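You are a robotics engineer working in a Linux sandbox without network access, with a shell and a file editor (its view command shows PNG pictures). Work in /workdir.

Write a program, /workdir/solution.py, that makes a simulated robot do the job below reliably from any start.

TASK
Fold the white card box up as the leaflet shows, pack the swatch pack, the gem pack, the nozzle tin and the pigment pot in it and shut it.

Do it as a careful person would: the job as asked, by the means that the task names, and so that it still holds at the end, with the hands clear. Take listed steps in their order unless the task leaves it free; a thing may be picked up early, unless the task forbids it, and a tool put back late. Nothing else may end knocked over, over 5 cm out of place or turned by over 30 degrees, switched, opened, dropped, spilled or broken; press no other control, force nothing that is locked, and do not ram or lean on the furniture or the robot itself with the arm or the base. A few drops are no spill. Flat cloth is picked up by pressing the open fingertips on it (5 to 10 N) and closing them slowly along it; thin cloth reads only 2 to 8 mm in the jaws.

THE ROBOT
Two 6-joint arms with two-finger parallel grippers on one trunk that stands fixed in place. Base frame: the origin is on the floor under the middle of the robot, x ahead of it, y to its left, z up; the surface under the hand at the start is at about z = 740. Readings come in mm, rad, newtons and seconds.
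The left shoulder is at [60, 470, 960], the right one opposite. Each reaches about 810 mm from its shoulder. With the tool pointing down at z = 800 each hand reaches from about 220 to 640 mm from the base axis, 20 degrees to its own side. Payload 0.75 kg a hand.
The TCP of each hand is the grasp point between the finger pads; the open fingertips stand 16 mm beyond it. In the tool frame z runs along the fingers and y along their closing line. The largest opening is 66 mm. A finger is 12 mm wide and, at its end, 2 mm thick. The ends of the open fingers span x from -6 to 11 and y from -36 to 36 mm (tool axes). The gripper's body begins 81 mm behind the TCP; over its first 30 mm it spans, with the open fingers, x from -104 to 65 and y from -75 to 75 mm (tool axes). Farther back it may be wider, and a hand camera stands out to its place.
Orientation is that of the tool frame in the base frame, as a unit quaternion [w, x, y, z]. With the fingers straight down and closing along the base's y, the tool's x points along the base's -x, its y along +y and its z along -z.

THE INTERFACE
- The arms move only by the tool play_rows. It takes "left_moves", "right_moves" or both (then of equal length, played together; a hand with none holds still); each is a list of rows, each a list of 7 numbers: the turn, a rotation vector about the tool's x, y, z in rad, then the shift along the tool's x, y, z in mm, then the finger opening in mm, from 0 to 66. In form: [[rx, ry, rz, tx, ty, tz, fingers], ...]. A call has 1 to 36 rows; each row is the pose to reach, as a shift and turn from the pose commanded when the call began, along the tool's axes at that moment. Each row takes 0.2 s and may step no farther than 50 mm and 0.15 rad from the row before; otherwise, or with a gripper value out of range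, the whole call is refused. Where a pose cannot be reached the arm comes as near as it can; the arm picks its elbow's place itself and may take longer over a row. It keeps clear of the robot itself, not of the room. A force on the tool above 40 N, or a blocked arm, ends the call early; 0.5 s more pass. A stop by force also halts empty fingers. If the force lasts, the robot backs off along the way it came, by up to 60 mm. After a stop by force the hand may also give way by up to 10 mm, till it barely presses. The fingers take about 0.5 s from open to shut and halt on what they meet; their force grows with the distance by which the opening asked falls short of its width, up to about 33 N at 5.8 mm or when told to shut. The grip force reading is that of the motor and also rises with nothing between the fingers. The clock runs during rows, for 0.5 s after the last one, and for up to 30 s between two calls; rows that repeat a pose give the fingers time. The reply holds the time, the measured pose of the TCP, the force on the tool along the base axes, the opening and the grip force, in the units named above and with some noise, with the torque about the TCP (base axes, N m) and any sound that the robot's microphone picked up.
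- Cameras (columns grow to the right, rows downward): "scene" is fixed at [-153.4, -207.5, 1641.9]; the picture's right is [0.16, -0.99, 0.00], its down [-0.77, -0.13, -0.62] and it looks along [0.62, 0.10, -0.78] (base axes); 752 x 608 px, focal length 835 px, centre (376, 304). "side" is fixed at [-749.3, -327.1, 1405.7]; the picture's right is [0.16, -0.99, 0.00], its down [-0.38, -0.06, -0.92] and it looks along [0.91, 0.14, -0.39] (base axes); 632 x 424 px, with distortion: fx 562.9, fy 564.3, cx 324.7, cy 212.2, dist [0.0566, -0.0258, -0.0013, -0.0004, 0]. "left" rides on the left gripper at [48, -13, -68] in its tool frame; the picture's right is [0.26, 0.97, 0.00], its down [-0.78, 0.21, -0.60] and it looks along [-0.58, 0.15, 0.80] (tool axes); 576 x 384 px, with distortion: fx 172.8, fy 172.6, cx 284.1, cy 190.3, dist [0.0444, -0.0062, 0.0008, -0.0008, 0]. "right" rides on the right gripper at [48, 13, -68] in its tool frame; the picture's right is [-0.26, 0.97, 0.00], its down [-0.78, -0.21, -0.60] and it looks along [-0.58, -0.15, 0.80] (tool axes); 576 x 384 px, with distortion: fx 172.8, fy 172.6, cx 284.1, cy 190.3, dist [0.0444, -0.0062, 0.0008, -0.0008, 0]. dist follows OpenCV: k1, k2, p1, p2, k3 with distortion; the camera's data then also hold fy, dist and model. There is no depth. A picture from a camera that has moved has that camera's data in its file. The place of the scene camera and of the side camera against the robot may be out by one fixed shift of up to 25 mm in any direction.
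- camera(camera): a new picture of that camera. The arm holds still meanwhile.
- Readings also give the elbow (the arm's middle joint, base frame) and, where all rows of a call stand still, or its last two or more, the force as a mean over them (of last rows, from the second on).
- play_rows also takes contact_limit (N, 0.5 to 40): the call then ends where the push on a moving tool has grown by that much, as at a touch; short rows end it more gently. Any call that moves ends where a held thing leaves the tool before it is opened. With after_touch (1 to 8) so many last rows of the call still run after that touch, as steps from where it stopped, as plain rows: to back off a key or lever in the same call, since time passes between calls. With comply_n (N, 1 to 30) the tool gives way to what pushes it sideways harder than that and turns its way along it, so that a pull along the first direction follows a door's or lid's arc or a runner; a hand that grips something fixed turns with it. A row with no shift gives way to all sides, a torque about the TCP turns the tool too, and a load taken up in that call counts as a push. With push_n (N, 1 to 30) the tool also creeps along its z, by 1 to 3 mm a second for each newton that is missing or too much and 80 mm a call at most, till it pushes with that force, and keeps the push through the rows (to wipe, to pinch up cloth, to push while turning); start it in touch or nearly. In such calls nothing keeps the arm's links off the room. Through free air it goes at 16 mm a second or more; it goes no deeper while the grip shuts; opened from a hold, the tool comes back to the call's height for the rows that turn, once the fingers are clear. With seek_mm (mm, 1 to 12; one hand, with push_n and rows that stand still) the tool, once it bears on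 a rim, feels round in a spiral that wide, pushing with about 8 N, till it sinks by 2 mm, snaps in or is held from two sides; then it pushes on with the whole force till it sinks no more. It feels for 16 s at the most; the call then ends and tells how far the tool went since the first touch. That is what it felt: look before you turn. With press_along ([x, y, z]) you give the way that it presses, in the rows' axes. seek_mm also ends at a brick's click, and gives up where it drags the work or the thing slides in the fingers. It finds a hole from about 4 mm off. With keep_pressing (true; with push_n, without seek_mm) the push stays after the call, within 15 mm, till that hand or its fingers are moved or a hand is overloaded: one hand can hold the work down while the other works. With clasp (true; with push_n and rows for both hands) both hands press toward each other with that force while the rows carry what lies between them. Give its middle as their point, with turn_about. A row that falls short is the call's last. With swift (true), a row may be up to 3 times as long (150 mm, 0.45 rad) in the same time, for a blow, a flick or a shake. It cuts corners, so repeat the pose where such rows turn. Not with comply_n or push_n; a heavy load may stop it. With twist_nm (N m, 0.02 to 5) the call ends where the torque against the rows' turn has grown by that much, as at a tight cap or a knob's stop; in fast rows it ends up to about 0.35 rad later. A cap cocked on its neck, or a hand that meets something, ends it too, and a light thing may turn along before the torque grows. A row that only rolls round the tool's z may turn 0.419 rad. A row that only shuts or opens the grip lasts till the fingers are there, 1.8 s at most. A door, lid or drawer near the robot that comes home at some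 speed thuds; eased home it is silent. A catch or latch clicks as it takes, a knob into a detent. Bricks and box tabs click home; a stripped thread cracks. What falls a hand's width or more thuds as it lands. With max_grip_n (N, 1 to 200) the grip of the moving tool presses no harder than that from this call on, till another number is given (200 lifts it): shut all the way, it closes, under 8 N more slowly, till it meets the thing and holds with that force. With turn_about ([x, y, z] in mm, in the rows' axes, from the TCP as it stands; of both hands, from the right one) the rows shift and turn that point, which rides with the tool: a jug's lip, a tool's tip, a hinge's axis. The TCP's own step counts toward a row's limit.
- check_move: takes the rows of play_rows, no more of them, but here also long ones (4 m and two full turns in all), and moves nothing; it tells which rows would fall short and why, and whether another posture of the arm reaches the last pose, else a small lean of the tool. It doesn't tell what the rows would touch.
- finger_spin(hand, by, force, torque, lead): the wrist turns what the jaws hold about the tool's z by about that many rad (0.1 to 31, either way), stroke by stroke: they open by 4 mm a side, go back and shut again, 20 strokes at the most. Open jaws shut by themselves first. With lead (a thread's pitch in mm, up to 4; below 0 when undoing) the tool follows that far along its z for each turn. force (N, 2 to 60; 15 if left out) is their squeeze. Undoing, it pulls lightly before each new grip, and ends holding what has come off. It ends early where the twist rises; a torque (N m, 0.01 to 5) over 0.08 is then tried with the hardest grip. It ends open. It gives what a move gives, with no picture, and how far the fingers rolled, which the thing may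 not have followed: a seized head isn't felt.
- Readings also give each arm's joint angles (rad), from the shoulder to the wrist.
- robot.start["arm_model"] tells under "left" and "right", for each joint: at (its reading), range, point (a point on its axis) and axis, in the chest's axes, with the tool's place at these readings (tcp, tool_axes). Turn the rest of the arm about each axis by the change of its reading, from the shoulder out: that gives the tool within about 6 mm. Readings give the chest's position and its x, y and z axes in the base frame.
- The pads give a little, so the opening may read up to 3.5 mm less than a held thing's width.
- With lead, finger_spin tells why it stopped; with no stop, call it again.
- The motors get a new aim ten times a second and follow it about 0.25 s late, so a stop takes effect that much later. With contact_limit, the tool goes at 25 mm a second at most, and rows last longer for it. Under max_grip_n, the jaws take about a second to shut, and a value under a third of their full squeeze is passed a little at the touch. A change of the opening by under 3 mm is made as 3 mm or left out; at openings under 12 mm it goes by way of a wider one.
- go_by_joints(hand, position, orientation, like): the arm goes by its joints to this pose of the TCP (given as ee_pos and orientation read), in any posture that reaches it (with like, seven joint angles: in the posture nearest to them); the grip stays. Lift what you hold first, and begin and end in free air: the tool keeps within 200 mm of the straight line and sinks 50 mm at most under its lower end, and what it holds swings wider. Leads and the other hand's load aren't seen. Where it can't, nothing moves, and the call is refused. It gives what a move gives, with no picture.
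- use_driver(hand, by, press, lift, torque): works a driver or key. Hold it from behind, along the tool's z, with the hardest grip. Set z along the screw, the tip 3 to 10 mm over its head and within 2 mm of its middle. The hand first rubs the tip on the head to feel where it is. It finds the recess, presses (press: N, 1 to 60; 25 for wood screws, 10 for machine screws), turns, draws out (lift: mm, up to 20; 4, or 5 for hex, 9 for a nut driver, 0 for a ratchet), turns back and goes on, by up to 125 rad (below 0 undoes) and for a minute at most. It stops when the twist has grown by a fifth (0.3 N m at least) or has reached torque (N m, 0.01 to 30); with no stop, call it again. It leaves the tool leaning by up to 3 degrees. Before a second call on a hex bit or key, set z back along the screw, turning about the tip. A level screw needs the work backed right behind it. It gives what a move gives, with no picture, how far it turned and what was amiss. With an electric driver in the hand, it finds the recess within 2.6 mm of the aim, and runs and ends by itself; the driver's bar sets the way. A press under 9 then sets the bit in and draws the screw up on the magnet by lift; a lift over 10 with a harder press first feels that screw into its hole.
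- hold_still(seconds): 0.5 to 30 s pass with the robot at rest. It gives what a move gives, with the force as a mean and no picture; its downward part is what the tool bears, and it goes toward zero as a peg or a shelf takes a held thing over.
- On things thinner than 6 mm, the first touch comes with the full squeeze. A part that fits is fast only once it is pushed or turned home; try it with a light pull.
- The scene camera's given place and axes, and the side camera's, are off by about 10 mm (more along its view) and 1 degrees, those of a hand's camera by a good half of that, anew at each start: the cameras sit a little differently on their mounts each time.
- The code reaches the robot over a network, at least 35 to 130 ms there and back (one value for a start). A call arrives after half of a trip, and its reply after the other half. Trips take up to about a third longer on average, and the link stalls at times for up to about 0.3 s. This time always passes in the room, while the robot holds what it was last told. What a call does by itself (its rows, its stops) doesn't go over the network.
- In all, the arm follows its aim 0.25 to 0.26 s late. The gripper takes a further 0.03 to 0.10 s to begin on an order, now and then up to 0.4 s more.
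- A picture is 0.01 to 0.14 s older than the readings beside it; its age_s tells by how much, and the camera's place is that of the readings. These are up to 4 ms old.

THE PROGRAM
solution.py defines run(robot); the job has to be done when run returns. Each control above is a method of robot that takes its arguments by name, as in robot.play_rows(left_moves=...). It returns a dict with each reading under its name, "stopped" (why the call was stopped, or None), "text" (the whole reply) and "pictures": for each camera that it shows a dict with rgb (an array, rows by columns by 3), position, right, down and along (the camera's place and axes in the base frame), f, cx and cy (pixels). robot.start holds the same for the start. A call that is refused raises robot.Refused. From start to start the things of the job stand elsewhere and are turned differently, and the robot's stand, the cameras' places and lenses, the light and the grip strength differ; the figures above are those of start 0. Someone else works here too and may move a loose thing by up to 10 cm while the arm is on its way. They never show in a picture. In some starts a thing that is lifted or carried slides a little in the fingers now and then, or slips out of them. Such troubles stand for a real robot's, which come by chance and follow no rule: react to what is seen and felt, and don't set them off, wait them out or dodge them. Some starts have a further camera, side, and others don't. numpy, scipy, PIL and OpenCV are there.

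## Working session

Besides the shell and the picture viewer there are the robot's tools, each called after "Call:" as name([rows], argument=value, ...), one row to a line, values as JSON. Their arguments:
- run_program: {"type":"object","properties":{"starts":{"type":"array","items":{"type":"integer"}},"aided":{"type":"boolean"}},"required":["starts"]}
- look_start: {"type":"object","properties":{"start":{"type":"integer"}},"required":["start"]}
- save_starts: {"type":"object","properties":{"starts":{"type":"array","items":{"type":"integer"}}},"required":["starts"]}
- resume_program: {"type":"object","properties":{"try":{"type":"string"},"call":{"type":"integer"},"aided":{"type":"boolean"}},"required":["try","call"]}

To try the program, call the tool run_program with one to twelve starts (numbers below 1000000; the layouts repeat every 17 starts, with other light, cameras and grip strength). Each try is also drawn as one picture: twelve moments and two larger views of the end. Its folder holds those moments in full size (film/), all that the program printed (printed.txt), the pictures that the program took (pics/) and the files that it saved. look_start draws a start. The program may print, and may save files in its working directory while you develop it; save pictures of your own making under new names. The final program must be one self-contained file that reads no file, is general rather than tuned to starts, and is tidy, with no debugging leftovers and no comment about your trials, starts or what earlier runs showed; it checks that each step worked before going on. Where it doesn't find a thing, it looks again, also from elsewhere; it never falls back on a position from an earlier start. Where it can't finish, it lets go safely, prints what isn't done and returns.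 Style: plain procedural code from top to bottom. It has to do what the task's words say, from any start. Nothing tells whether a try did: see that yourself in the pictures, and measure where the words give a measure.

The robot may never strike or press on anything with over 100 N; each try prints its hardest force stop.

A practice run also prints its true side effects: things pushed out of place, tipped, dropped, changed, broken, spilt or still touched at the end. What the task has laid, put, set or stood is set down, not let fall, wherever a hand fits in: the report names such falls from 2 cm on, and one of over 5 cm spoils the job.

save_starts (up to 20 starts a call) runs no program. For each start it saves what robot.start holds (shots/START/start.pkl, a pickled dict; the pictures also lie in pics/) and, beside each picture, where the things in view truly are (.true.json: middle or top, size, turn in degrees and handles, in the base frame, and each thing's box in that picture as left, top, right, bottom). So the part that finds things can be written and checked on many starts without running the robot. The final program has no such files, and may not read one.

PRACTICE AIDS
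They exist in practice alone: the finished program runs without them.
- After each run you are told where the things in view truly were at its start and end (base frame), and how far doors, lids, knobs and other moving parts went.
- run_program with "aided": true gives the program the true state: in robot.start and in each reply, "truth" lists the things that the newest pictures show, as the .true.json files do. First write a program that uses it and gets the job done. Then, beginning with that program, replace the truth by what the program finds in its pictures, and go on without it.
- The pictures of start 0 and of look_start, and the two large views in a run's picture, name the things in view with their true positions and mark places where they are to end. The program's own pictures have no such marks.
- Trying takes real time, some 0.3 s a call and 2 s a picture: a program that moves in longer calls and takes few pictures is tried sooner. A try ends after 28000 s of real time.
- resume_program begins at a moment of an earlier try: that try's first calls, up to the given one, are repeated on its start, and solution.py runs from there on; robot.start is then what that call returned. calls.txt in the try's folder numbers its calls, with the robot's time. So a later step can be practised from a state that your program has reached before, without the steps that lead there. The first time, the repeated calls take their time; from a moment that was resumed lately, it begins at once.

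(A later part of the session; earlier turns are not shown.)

```bash
cd /workdir && ls && wc -l src/*.py && cat src/exp8.py
```

```text
__pycache__
mk.sh
pics
runs
shots
solution.py
src
start0
viz
   59 src/box.py
  161 src/ctl.py
   62 src/dev.py
   38 src/exp1.py
   44 src/exp2.py
   30 src/exp3.py
   19 src/exp4.py
   17 src/exp5.py
   20 src/exp6.py
   13 src/exp7.py
   23 src/exp8.py
   19 src/expc.py
  144 src/kin.py
  196 src/plan.py
  179 src/task.py
  186 src/vis.py
 1210 total
def op2():
    F=crease_frame('front wall')
    rows=[(85,130,25,30),(85,70,25,30),(30,80,32,60),(-5,81,36,60),(-24,75,36,48),(-28,64,24,42),(-29,54,14,40),(-30,42,8,38),(-26,30,4,32),(-18,20,0,23),(-11,17,0,14)]
    o=[o for o in sweeps(F,[r+(-1,) for r in rows],(0,),(0,)) if o.hand=='left' and o.tag[1]==1][0]; h='left'
    move(h,o.T[:2],15,o.width[:2]); settle(h)
    for k in range(2,len(rows)):
        if k==5: S.arm[h].push=np.array([0,0,-4.])
        move(h,o.T[k],4,o.width[k]); k>6 and tell(h,ang(h,'S+','S-','F+','F-','fw','top','in')[:-21])
        if where(h)[2,3]-aimed(h)[2,3]>25: return
    set_grip(h,0,15); tell(h,ang(h,'S+','S-','F+','F-','fw','top','in')[:-21])
    set_grip(h,30); lift_off(h); lift_off('right'); observe(); mark('front')
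def body():
    for s in ('right side','left side'):
        h=fold_up(s,160,'base',BASE_SPOTS,(-50,-25,0,25,50),84); lift_off(OTHER[h]); observe()
    mark('sides')
    for ear in ('right front ear','left front ear','right back ear','left back ear'):
        h=fold_ear(ear); lift_off(OTHER[h]); observe()
    mark('ears')
    for s in ('right side','left side'):
        h=fold_up(s,95,'base',BASE_SPOTS,(-25,0,25),hold=1); lift_off(OTHER[h]); observe()
    mark('square')
    fold_front(); op2()
def run(robot): harness(robot,body,'/workdir/runs/032_start8/state_sides.pkl')
```

Call:
resume_program(try="032_start8", call=204, aided=true)

```text
start 8: the program ran to its end; ended at 782 s after 254 calls; force stops 0; side effects: none; picture: runs/035_start8/film.png
truly, at the start (base frame, mm): white card box middle [451.0, -26.0, 741.0], turned -178.0 degrees; swatch pack middle [340.0, 253.0, 750.0], turned -175.0 degrees; white card box inside top [451.0, -28.0, 743.0], turned -178.0 degrees; gem pack middle [545.0, 210.0, 750.0], turned -103.0 degrees; nozzle tin middle [527.0, 305.0, 750.0], turned 120.0 degrees; pigment pot middle [620.0, 288.0, 751.0], turned -149.0 degrees; white card box right side middle [338.0, -31.0, 741.0], turned to -0.0 degrees (shut 90.0, open 0.0); white card box right back ear middle [343.0, -133.0, 741.0], turned to 0.0 degrees (shut 90.0, open 0.0); white card box right front ear middle [334.0, 72.0, 741.0], turned to -0.0 degrees (shut 90.0, open 0.0); white card box back wall middle [456.0, -129.0, 741.0], turned to -0.0 degrees (shut 90.0, open 0.0); white card box front wall middle [447.0, 77.0, 741.0], turned to -0.0 degrees (shut 90.0, open 0.0); white card box wall top middle [446.0, 107.0, 741.0], turned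 to -0.0 degrees (shut 90.0, open 0.0); white card box inner wall middle [445.0, 137.0, 741.0], turned to -0.0 degrees (shut 90.0, open 0.0); white card box right lid wing middle [358.0, -234.0, 741.0], turned to 0.0 degrees (shut 90.0, open 0.0); white card box left side middle [564.0, -21.0, 741.0], turned to -0.0 degrees (shut 90.0, open 0.0); white card box lid middle [460.0, -227.0, 741.0], turned to 0.0 degrees (shut 90.0, open 0.0)
truly, at the end (base frame, mm): white card box middle [425.0, 22.0, 742.0], turned -174.0 degrees; swatch pack middle [340.0, 253.0, 750.0], turned -175.0 degrees; white card box inside top [425.0, 20.0, 743.0], turned -174.0 degrees; gem pack middle [545.0, 210.0, 750.0], turned -103.0 degrees; nozzle tin middle [527.0, 305.0, 750.0], turned 120.0 degrees; pigment pot middle [620.0, 288.0, 751.0], turned -149.0 degrees; white card box inner wall middle [415.0, 114.0, 806.0], turned to 77.1 degrees (shut 90.0, open 0.0); white card box wall top middle [413.0, 133.0, 786.0], turned to 12.0 degrees (shut 90.0, open 0.0); white card box right back ear middle [377.0, -57.0, 767.0], turned to 89.6 degrees (shut 90.0, open 0.0); white card box front wall middle [415.0, 114.0, 762.0], turned to 51.0 degrees (shut 90.0, open 0.0); white card box left front ear middle [473.0, 101.0, 767.0], turned to 89.5 degrees (shut 90.0, open 0.0); white card box right side middle [340.0, 12.0, 768.0], turned to 91.8 degrees (shut 90.0, open 0.0); white card box left back ear middle [489.0, -43.0, 767.0], turned to 93.5 degrees (shut 90.0, open 0.0); white card box right front ear middle [361.0, 89.0, 767.0], turned to 88.5 degrees (shut 90.0, open 0.0); white card box back wall middle [436.0, -81.0, 742.0], turned to -0.0 degrees (shut 90.0, open 0.0);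 white card box left side middle [510.0, 31.0, 768.0], turned to 91.8 degrees (shut 90.0, open 0.0)
truly, parts that move: white card box right side turns from 90 (shut) to 0 (open) degrees: -0 at the start, -0 to 159.8 on the way, 91.8 at the end; white card box right back ear turns from 90 (shut) to 0 (open) degrees: 0 at the start, -74.8 to 156.4 on the way, 89.6 at the end; white card box right front ear turns from 90 (shut) to 0 (open) degrees: -0 at the start, -74.8 to 154.1 on the way, 88.5 at the end; white card box back wall turns from 90 (shut) to 0 (open) degrees: -0 at the start, -0 to -0 on the way, -0 at the end; white card box front wall turns from 90 (shut) to 0 (open) degrees: -0 at the start, -0 to 90.6 on the way, 51 at the end; white card box wall top turns from 90 (shut) to 0 (open) degrees: -0 at the start, -0 to 30.9 on the way, 12 at the end; white card box inner wall turns from 90 (shut) to 0 (open) degrees: -0 at the start, -0 to 138.3 on the way, 77.1 at the end; white card box right lid wing turns from 90 (shut) to 0 (open) degrees: 0 at the start, 0 to 0.1 on the way, 0.1 at the end
rce 8.0 S-=145.9 F+=-41.2 F-=-24. l 43,-40,32 miss -2.5,-7.0,8.1 F 4,-3,16 w30
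  short 10.7 force 16.0 S-=149.5 F+=-41.2 F-=-35. l 43,-38,30 miss -2.4,-5.0,6.0 F 0,-4,18 w30
  short 1.7 force 24.0 S-=158.3 F+=-41.2 F-=-62. l 43,-35,24 miss -2.3,-1.7,0.5 F -6,-12,24 w30
  S-=158.6 F+=-41.2 F-=-62.3 box 417 18 741 -174 l 44,-35,24 miss -2.1,-1.6,0.3 F -5,-11,26 w30
[265]  t=465: [ 417.   18. -264.] S+=84 S-=82 F+=-41 F-=-34 B+=-41 B-=-39 fw=0 top=0 bw=0 lid=0
== mark sides call 265 t 465.3
[286]  t=510: [ 418.   19. -264.] S+=83 S-=82 F+=87 F-=-34 B+=-41 B-=-38 fw=0 top=0 in=11 bw=0
[307]  t=550: [ 419.   20. -264.] S+=83 S-=82 F+=87 F-=97 B+=-41 B-=-38 fw=0 top=0 in=11 bw=0
[330]  t=593: [ 420.   18. -264.] S+=80 S-=82 F+=87 F-=97 B+=89 fw=0 top=0 bw=0 lid=0 W+=0
[350]  t=632: [ 421.   18. -264.] S+=80 S-=79 F+=87 F-=97 B+=89 B-=93 fw=0 top=0 bw=0 lid=0
== mark ears call 350 t 632.4
  short 2.0 force 0.0 S+=91.9 F+=87.9 F-=97. r -22,71,49 miss 2.8,1.4,0.8 F -7,6,2 w31
  S+=91.9 F+=87.9 F-=97.1 box 422 17 741 -174 r -22,71,49 miss 2.9,1.3,0.8 F -6,6,2 w31
[376]  t=665: [ 422.   17. -264.] S+=91 S-=79 F+=87 F-=97 B+=89 B-=93 fw=0 top=0 in=11 bw=0
  short 4.0 force 0.0 S-=92.0 F+=87.8 F-=97. l 21,-73,56 miss 0.3,-2.9,4.6 F -6,-9,-3 w30
  short 3.6 force 3.0 S-=92.0 F+=87.8 F-=97. l 21,-73,56 miss 0.3,-2.5,4.7 F -5,-11,-4 w30
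  S-=92.0 F+=87.8 F-=97.1 box 423 19 741 -174 l 22,-73,56 miss 0.3,-2.7,4.7 F -5,-10,-4 w31
[407]  t=707: [ 423.   19. -264.] S+=91 S-=91 F+=87 F-=97 B+=89 B-=93 fw=0 top=0 in=11 bw=0
== mark square call 407 t 706.7
  S+=91.9 S-=91.9 F+=88.6 F-=97.1 fw=54.1 top=15.5 in=77. l 50,-14,78 miss 1.9,-3.9,2.8 F 8,5,1 w51
[430]  t=752: [ 424.   21. -264.] S+=91 S-=91 F+=88 F-=97 B+=89 B-=93 fw=27 top=4 in=44 bw=0
== mark front1 call 430 t 751.8
  S+=91.9 S-=91.9 F+=89.5 F-=97.0 fw=83.6 top=13.5 in=111. l 65,-2,41 miss -0.0,-2.4,-0.1 F 5,4,4 w38
  S+=91.9 S-=92.0 F+=89.5 F-=96.7 fw=86.6 top=7.3 in=120. l 63,-3,38 miss -3.6,-2.7,8.1 F 8,5,11 w34
   ## 442 stopped in row 3 (left hand): the held thing left the tool; the comman
  S+=91.9 S-=91.9 F+=90.0 F-=90.1 fw=90.5 top=18.3 in=136. l 68,-1,24 miss -2.5,-1.0,2.3 F 1,0,4 w24
  S+=91.8 S-=91.8 F+=90.2 F-=90.2 fw=90.6 top=28.6 in=133. l 69,-1,24 miss -3.5,-1.1,5.3 F -6,-3,0 w16
  S+=91.8 S-=91.8 F+=90.1 F-=90.1 fw=90.6 top=30.9 in=132. l 69,-1,24 miss -3.2,-1.1,5.3 F -5,-2,1 w16
[458]  t=782: [ 425.   22. -264.] S+=91 S-=91 F+=88 F-=89 B+=89 B-=93 fw=51 top=12 in=77 bw=0
== mark front call 458 t 781.6
```

View /workdir/runs/035_start8/film.png

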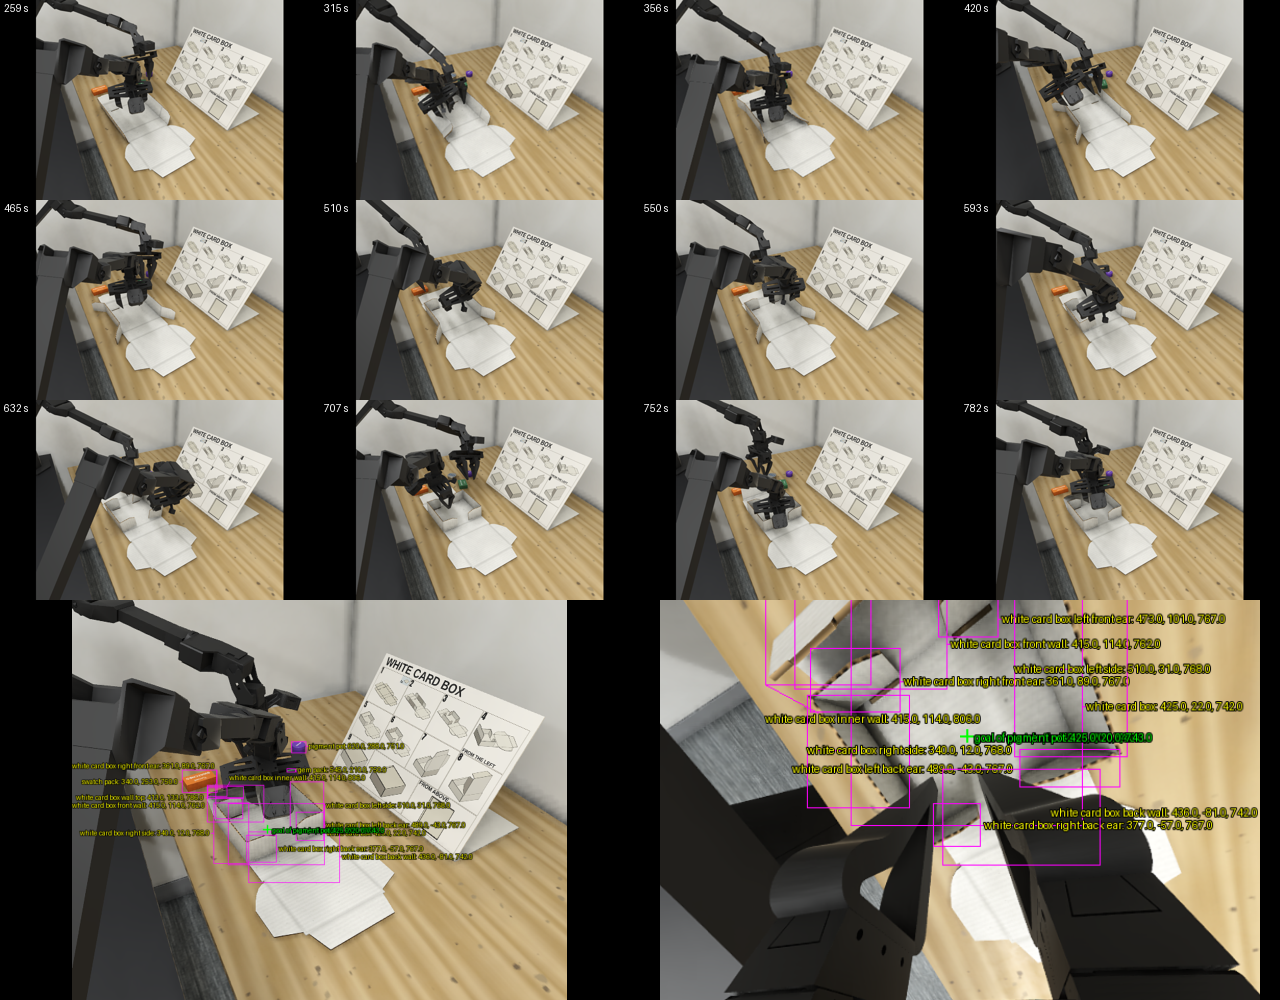

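```bash
cd /workdir && cat src/kin.py src/ctl.py src/box.py
```

```text
import re
import cv2
import numpy as np
from types import SimpleNamespace
from scipy.ndimage import map_coordinates
from scipy.spatial.transform import Rotation as Rot

# ---------------------------------------------------------------- geometry and arm model

SIDE = {'left': -1.0, 'right': 1.0}
OTHER = {'left': 'right', 'right': 'left'}
Q_LO = np.array([-3.054, -1.815, 0.035, -3.054, -1.832, -3.054])
Q_HI = np.array([3.054, 1.221, 3.106, 3.054, 2.199, 3.054])
UPPER, BEND, FORE, HAND = 305.75, 0.1974, 299.85, 199.7
TIP = np.array([3.6, 0.0, 16.0])
UP = np.array([0.0, 0.0, 1.0])


def rx(a):
    c, s = np.cos(a), np.sin(a)
    return np.array([[1, 0, 0], [0, c, -s], [0, s, c]])


def ry(a):
    c, s = np.cos(a), np.sin(a)
    return np.array([[c, 0, s], [0, 1, 0], [-s, 0, c]])


def rz(a):
    c, s = np.cos(a), np.sin(a)
    return np.array([[c, -s, 0], [s, c, 0], [0, 0, 1]])


def unit(v):
    v = np.asarray(v, float)
    return v / (np.linalg.norm(v, axis=-1, keepdims=True) + 1e-12)


def pose(R, p):
    T = np.eye(4)
    T[:3, :3], T[:3, 3] = R, p
    return T


def shift(p):
    return pose(np.eye(3), p)


def inv(T):
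    return pose(T[:3, :3].T, -T[:3, :3].T @ T[:3, 3])


def turn(v):
    return cv2.Rodrigues(np.array(v, float))[0]


def turn_of(R):
    return Rot.from_matrix(R).as_rotvec()


def dpose(x):
    return pose(turn(x[:3]), x[3:])


def dlog(T):
    return np.r_[turn_of(T[:3, :3]), T[:3, 3]]


def apply(T, p):
    return np.asarray(p, float) @ T[:3, :3].T + T[:3, 3]


def shoulder(h):
    return np.array([60.0, -470.0 * SIDE[h], 960.0])


def links(h, q):
    """Frames of the turret, the forearm and the tool, and the places of elbow and wrist."""
    s = SIDE[h]
    A = rz(s * q[0])
    F = A @ ry(q[1] + q[2])
    R = F @ rz(s * q[3]) @ ry(q[4]) @ rz(s * q[5])
    elbow = shoulder(h) + UPPER * (A @ ry(q[1] + BEND))[:, 2]
    return A, F, R, elbow, elbow + FORE * F[:, 2]


def fk(h, q):
    _, _, R, _, wrist = links(h, q)
    return pose(R, wrist + HAND * R[:, 2])


def ik(h, T, near=None):
    """Joint angles for a tool pose (wrist bent downward unless near says otherwise), or None."""
    s = SIDE[h]
    w = T[:3, 3] - HAND * T[:3, 2] - shoulder(h)
    c = (w @ w - UPPER ** 2 - FORE ** 2) / (2 * UPPER * FORE)
    if abs(c) > 1:
        return None
    e = np.arccos(c)
    a = np.arctan2(np.hypot(w[0], w[1]), w[2]) - np.arctan2(FORE * np.sin(e), UPPER + FORE * c)
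    q = np.array([s * np.arctan2(w[1], w[0]), a - BEND, e + BEND])
    M = (rz(s * q[0]) @ ry(q[1] + q[2])).T @ T[:3, :3]
    both = [np.r_[q, s * np.arctan2(k * M[1, 2], k * M[0, 2]), k * np.arccos(np.clip(M[2, 2], -1, 1)),
                  s * np.arctan2(k * M[2, 1], -k * M[2, 0])] for k in (1, -1)]
    return both[0] if near is None else min(both, key=lambda t: np.abs(t - near).sum())


def jac(h, q):
    """Shift (rows 0-2) and turn (rows 3-5) of the tool for each joint."""
    s = SIDE[h]
    A, F, R, elbow, wrist = links(h, q)
    axes = np.array([s * UP, A[:, 1], A[:, 1], s * F[:, 2], (F @ rz(s * q[3]))[:, 1], s * R[:, 2]])
    at = np.array([shoulder(h), shoulder(h), elbow, wrist, wrist, wrist])
    return np.r_[np.cross(axes, wrist + HAND * R[:, 2] - at).T, axes.T]


def gravity(h, q):
    """Torque of the arm's own weight about each joint, in N m."""
    _, F, R, elbow, wrist = links(h, q)
    axes = jac(h, q)[3:].T
    loads = [(0.8, 0.3 * shoulder(h) + 0.7 * elbow), (0.75, 0.4 * elbow + 0.6 * wrist), (0.8, wrist + R @ [-8, 0, 85])]
    joints = zip(axes, [shoulder(h), shoulder(h), elbow, wrist, wrist, wrist], [0, 0, 1, 2, 2, 2])
    return np.array([sum(9.81e-3 * m * ((c - o)[0] * a[1] - (c - o)[1] * a[0]) for m, c in loads[k:]) for a, o, k in joints])


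def read_pose(r, h):
    w, x, y, z = r[h + '_orientation']
    return pose(Rot.from_quat([x, y, z, w]).as_matrix(), r[h + '_ee_pos'])


def read_q(r, h):
    """Joint angles of a reading, sharpened by the finer reading of the tool's place."""
    q = np.delete(np.array(r[h + '_joint angles'], float), 2)
    J = jac(h, q)[:3]
    return q + J.T @ np.linalg.solve(J @ J.T + 1e4 * np.eye(3), np.array(r[h + '_ee_pos']) - fk(h, q)[:3, 3])


def hand_pose(point, along, xhint, local=TIP):
    """The tool pose that points along a direction and has its own point `local` at `point`."""
    z = unit(along)
    x = unit(np.asarray(xhint, float) - z * (z @ xhint))
    R = np.array([x, np.cross(z, x), z]).T
    return pose(R, np.asarray(point, float) - R @ local)


# ---------------------------------------------------------------- moving the arms

SAG = np.array([0, 3.5, 1.4, 17.0, 25.0, 0]) * 1e-3
BAND = np.array([3.5, 2.0, 4.0, 3.0, 3.5, 3.5]) * 1e-3
BAND_LOAD = np.array([0, 2.4, 1.3, 0, 0, 0]) * 1e-3
SHORT_OF = np.array([0.3, 0.0, 0.1, 0.4, 0.2, 0.5])
GIVE = np.array([4.0, 4.5, 2.5, 15.0, 10.0, 0]) * 1e-6
S = SimpleNamespace()


class Trouble(Exception):
    """A step that did not work."""


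def begin(robot):
    S.robot, S.reading, S.carrying = robot, robot.start, False
    S.arm = {h: SimpleNamespace(q=read_q(robot.start, h), cmd=read_pose(robot.start, h), aim=read_q(robot.start, h),
                                way=np.zeros(6), bias=np.zeros(6), off=np.zeros(6), push=np.zeros(3), grip=66.0, mount=MOUNT[h], adrift=True) for h in SIDE}


def note(r):
    S.reading = r
    for h, a in S.arm.items():
        a.q = read_q(r, h)
    return r


def where(h):
    """The true pose of a tool."""
    return fk(h, S.arm[h].q + S.arm[h].off)


def aimed(h):
    """The true pose that a tool was last sent to."""
    return fk(h, S.arm[h].aim + S.arm[h].off)


def joints_for(h, T, near=None):
    a = S.arm[h]
    q = ik(h, T, (a.aim if near is None else near) + a.off)
    if q is None or (q - a.off < Q_LO).any() or (q - a.off > Q_HI).any():
        raise Trouble('the %s hand cannot reach %s' % (h, np.round(T[:3, 3])))
    return q - a.off


def order(h, q, way):
    """The joint command that brings the soft, sticky arm to q when it comes from the given way."""
    g = gravity(h, q)
    return q - SAG * g + (BAND + BAND_LOAD * np.abs(g)) * way - S.arm[h].bias + GIVE * (jac(h, q)[:3].T @ S.arm[h].push)


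def anchor(h, q):
    """Go to q by joints, which makes the commanded pose known exactly."""
    a = S.arm[h]
    T = fk(h, order(h, q, np.zeros(6)))
    x, y, z, w = Rot.from_matrix(T[:3, :3]).as_quat()
    note(S.robot.go_by_joints(hand=h, position=T[:3, 3].tolist(), orientation=[w, x, y, z], like=np.insert(q, 2, 0).tolist()))
    a.cmd, a.aim, a.way, a.adrift = T, q, np.zeros(6), False


def play(paths, grips=None, ramp=1, **options):
    """Play joint paths {hand: [q, ...]} together, with openings {hand: mm or [mm, ...]}."""
    plans = {}
    for h, path in paths.items():
        a = S.arm[h]
        grip = (grips or {}).get(h, a.grip)
        grip = list(grip) if np.ndim(grip) else [grip] * len(path)
        qs, plan = [a.aim] + list(path), []
        for i in range(1, len(qs)):
            ahead = qs[min(i + 1, len(qs) - 1)]
            a.way = np.clip(a.way + (qs[i] + ahead - 2 * qs[i - 1]) / 0.002, -1, 1)
            plan.append((fk(h, np.clip(order(h, qs[i], a.way), Q_LO, Q_HI)), float(grip[i - 1])))
        plans[h], a.aim, a.grip = plan, qs[-1], grip[-1]
    count = max(len(p) for p in plans.values())
    steps = [{h: p[min(i, len(p) - 1)] for h, p in plans.items()} for i in range(count)]
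    while steps:
        steps = short_rows(steps, ramp)
        part, steps, ramp = steps[:36], steps[36:], 1
        rows = {h + '_moves': [dlog(inv(S.arm[h].cmd) @ s[h][0]).tolist() + [s[h][1]] for s in part] for h in part[0]}
        r = note(S.robot.play_rows(**rows, **options))
        fault = r['stopped'] or next((k + ' ' + r[k] for k in r if 'out of reach' in k), None)
        for h in part[0]:
            S.arm[h].cmd = part[-1][h][0]
        if r['stopped']:
            kept = {h: (a.cmd, a.grip) for h, a in S.arm.items()}
            for h, a in S.arm.items():
                a.cmd, a.adrift = fk(h, a.q), True
            if 'held thing' in fault and not S.carrying:
                steps = [{**kept, **s} for s in part[int(re.search(r'row (\d+)', fault + ' row 36')[1]) - 1:] + steps] or [kept]
                continue
        if fault:
            for h in part[0]:
                S.arm[h].aim, S.arm[h].push, S.arm[h].adrift = S.arm[h].q, np.zeros(3), True
            raise Trouble(fault)


def short_rows(steps, ramp):
    """Cut steps {hand: (pose, opening)} into rows that the robot takes, the first into `ramp` at least."""
    rows, last = [], {h: a.cmd for h, a in S.arm.items()}
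    for step in steps:
        moves = {h: dlog(inv(last[h]) @ T) for h, (T, _) in step.items()}
        n = int(max(max(np.linalg.norm(d[:3]) / 0.14, np.linalg.norm(d[3:]) / 47) for d in moves.values())) + (1 if rows else ramp)
        rows += [{h: (last[h] @ dpose(d * (k + 1) / n), step[h][1]) for h, d in moves.items()} for k in range(n)]
        last = {h: T for h, (T, _) in step.items()}
    return rows


def move(h, poses, step=20.0, widths=None):
    """Take the fingertips straight from pose to pose, `step` mm a row, with an opening for each pose."""
    poses = [poses] if np.ndim(poses) == 2 else poses
    path, grips, q, A, before = [], [], S.arm[h].aim, aimed(h), S.arm[h].grip
    for T, width in zip(poses, np.broadcast_to(before if widths is None else widths, len(poses))):
        a, b, w = apply(A, TIP), apply(T, TIP), turn_of(A[:3, :3].T @ T[:3, :3])
        n = int(max(np.linalg.norm(b - a) / step, np.linalg.norm(w) / min(0.12, step / 60))) + 1
        for f in np.arange(1, n + 1) / n:
            R = A[:3, :3] @ turn(w * f)
            q = joints_for(h, pose(R, a + (b - a) * f - R @ TIP), q)
            path.append(q)
            grips.append(before + (width - before) * f)
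        A, before = T, width
    play({h: path}, {h: grips})


def set_grip(h, width, force=200):
    play({h: [S.arm[h].aim]}, {h: width}, max_grip_n=force)


def lean(h, force):
    """Make a hand that is in touch push with about this force (base frame, N), without sliding."""
    S.arm[h].push = np.asarray(force, float)
    play({h: [S.arm[h].aim]})


def settle(h, tol=1.2, tries=4):
    """In free air: ease the sticking joints on till the fingertips are where they were sent."""
    a = S.arm[h]
    for _ in range(tries):
        miss, J = apply(where(h), TIP) - apply(aimed(h), TIP), jac(h, a.aim)[:3]
        if np.hypot(miss[0], miss[1]) < tol and abs(miss[2]) < 3:
            return
        step, share = np.zeros(6), np.array([0.4, 0, 0, 1, 1, 0])
        step[1] = -miss[2] / J[2, 1] * (abs(miss[2]) >= 3)
        step -= share * (np.linalg.pinv(J[:2] * share, 0.05) @ (miss + J @ step)[:2])
        way = np.where(np.abs(step) > 0.001, np.sign(step), a.way)
        a.bias = a.bias - step + SHORT_OF * BAND * (way - a.way)
        a.way = way
        play({h: [a.aim]}, ramp=2)


def swing(goals, grips=None):
    """Move by joints to {hand: q}, or through {hand: [q, ...]}."""
    paths = {}
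    for h, stops in goals.items():
        S.arm[h].bias = np.zeros(6)
        stops, paths[h] = [S.arm[h].aim] + list(np.atleast_2d(stops)), []
        for p, q in zip(stops, stops[1:]):
            v = jac(h, (p + q) / 2) @ (q - p)
            n = int(max(np.linalg.norm(v[:3]) / 36, np.linalg.norm(v[3:]) / 0.125, np.abs(q - p).max() / 0.15)) + 1
            paths[h] += [p + (q - p) * (i + 1) / n for i in range(n)]
    play(paths, grips)

# ---------------------------------------------------------------- the box

def make_panels():
    """Each panel: its parent, its crease's frame in the flat blank (x outward, z up) and its outline about that crease."""
    def whole(half):
        return half + [(u, -v) for u, v in half[::-1]]
    flat = [('base', None, 0, 0, 0, whole([(-76.6, 86.5), (76.6, 86.5)])),
            ('front wall', 'base', 76.6, 0, 0, whole([(76.6, 86.5), (129.5, 86.5)])),
            ('wall top', 'front wall', 129.5, 0, 0, whole([(129.5, 84), (136.3, 84)])),
            ('inner wall', 'wall top', 136.3, 0, 0, whole([(136.3, 83.8), (186.9, 81.1), (187.1, 63.3), (190.1, 61.3), (190.1, 31.2), (187.1, 29.6)])),
            ('back wall', 'base', -76.6, 0, 180, whole([(-76.6, 86.5), (-129.8, 86.5)])),
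            ('lid', 'back wall', -129.8, 0, 180, whole([(-129.8, 82.5), (-272.5, 82.5)])),
            ('lid flap', 'lid', -272.5, 0, 180, whole([(-272.5, 77.6), (-317.8, 65.9)]))]
    ear = [(73.2, 89.5), (132.5, 89.5), (132.5, 128.1), (112.6, 138.1), (73.2, 138.1)]
    wing = [(-135.5, 82), (-137.5, 91.8), (-145.2, 102.9), (-161.1, 115.1), (-184.9, 127.6), (-248.4, 127.7), (-266.4, 82)]
    for side, s in (('right', 1), ('left', -1)):
        flat += [(side + ' side', 'base', 0, 86.5 * s, 90 * s, [(u, v * s) for u, v in [(-73.2, 86.5), (73.2, 86.5), (73.2, 140), (-73.2, 140)]]),
                 (side + ' front ear', side + ' side', 73.2, 113.5 * s, 0, [(u, v * s) for u, v in ear]),
                 (side + ' back ear', side + ' side', -73.2, 113.5 * s, 180, [(-u, v * s) for u, v in ear]),
                 (side + ' lid wing', 'lid', -216, 82 * s, 90 * s, [(u, v * s) for u, v in wing])]
    panels = {}
    for name, parent, u, v, heading, outline in flat:
        F = pose(rz(np.radians(heading)), [u, v, CARD / 2])
        rim = apply(inv(F), [(a, b, CARD / 2) for a, b in outline])
        if (rim[:, 0] * np.roll(rim[:, 1], -1) - rim[:, 1] * np.roll(rim[:, 0], -1)).sum() < 0:
            rim = rim[::-1]
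        dots = [a + (b - a) * f for a, b in zip(rim, np.roll(rim, -1, 0)) for f in np.arange(0, 1, 1 / np.ceil(np.linalg.norm(b - a) / 11))]
        dots += [(r, w, 0) for r in np.arange(rim[:, 0].min() + 18, rim[:, 0].max() - 8, 18) for w in np.arange(-81, 82, 18)
                 if cv2.pointPolygonTest(rim[:, :2].astype(np.float32), (float(r), float(w)), True) > 5]
        panels[name] = SimpleNamespace(parent=parent, flat=F, rim=rim, dots=np.array(dots), length=rim[:, 0].max())
    return panels


PANELS = make_panels()


def frames(B, angles):
    """The frame of every panel for a pose of the base and the creases' angles in degrees."""
    out = {'base': B @ PANELS['base'].flat}
    for name, p in list(PANELS.items())[1:]:
        out[name] = out[p.parent] @ inv(PANELS[p.parent].flat) @ p.flat @ pitch(angles[name])
    return out


def pitch(degrees):
    """The turn that lifts a panel about its crease."""
    return pose(ry(-np.radians(degrees)), [0, 0, 0])


def crease_frame(name):
    return frames(S.B, {**S.ang, name: 0})[name]


def raised_dots(changes=None, without=()):
    """Points on the parts of the box that stand off the table."""
    F = frames(S.B, {**S.ang, **(changes or {})})
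    dots = np.concatenate([apply(F[n], p.dots) for n, p in PANELS.items() if n not in without])
    return dots[dots[:, 2] > S.B[2, 3] + 7]
```

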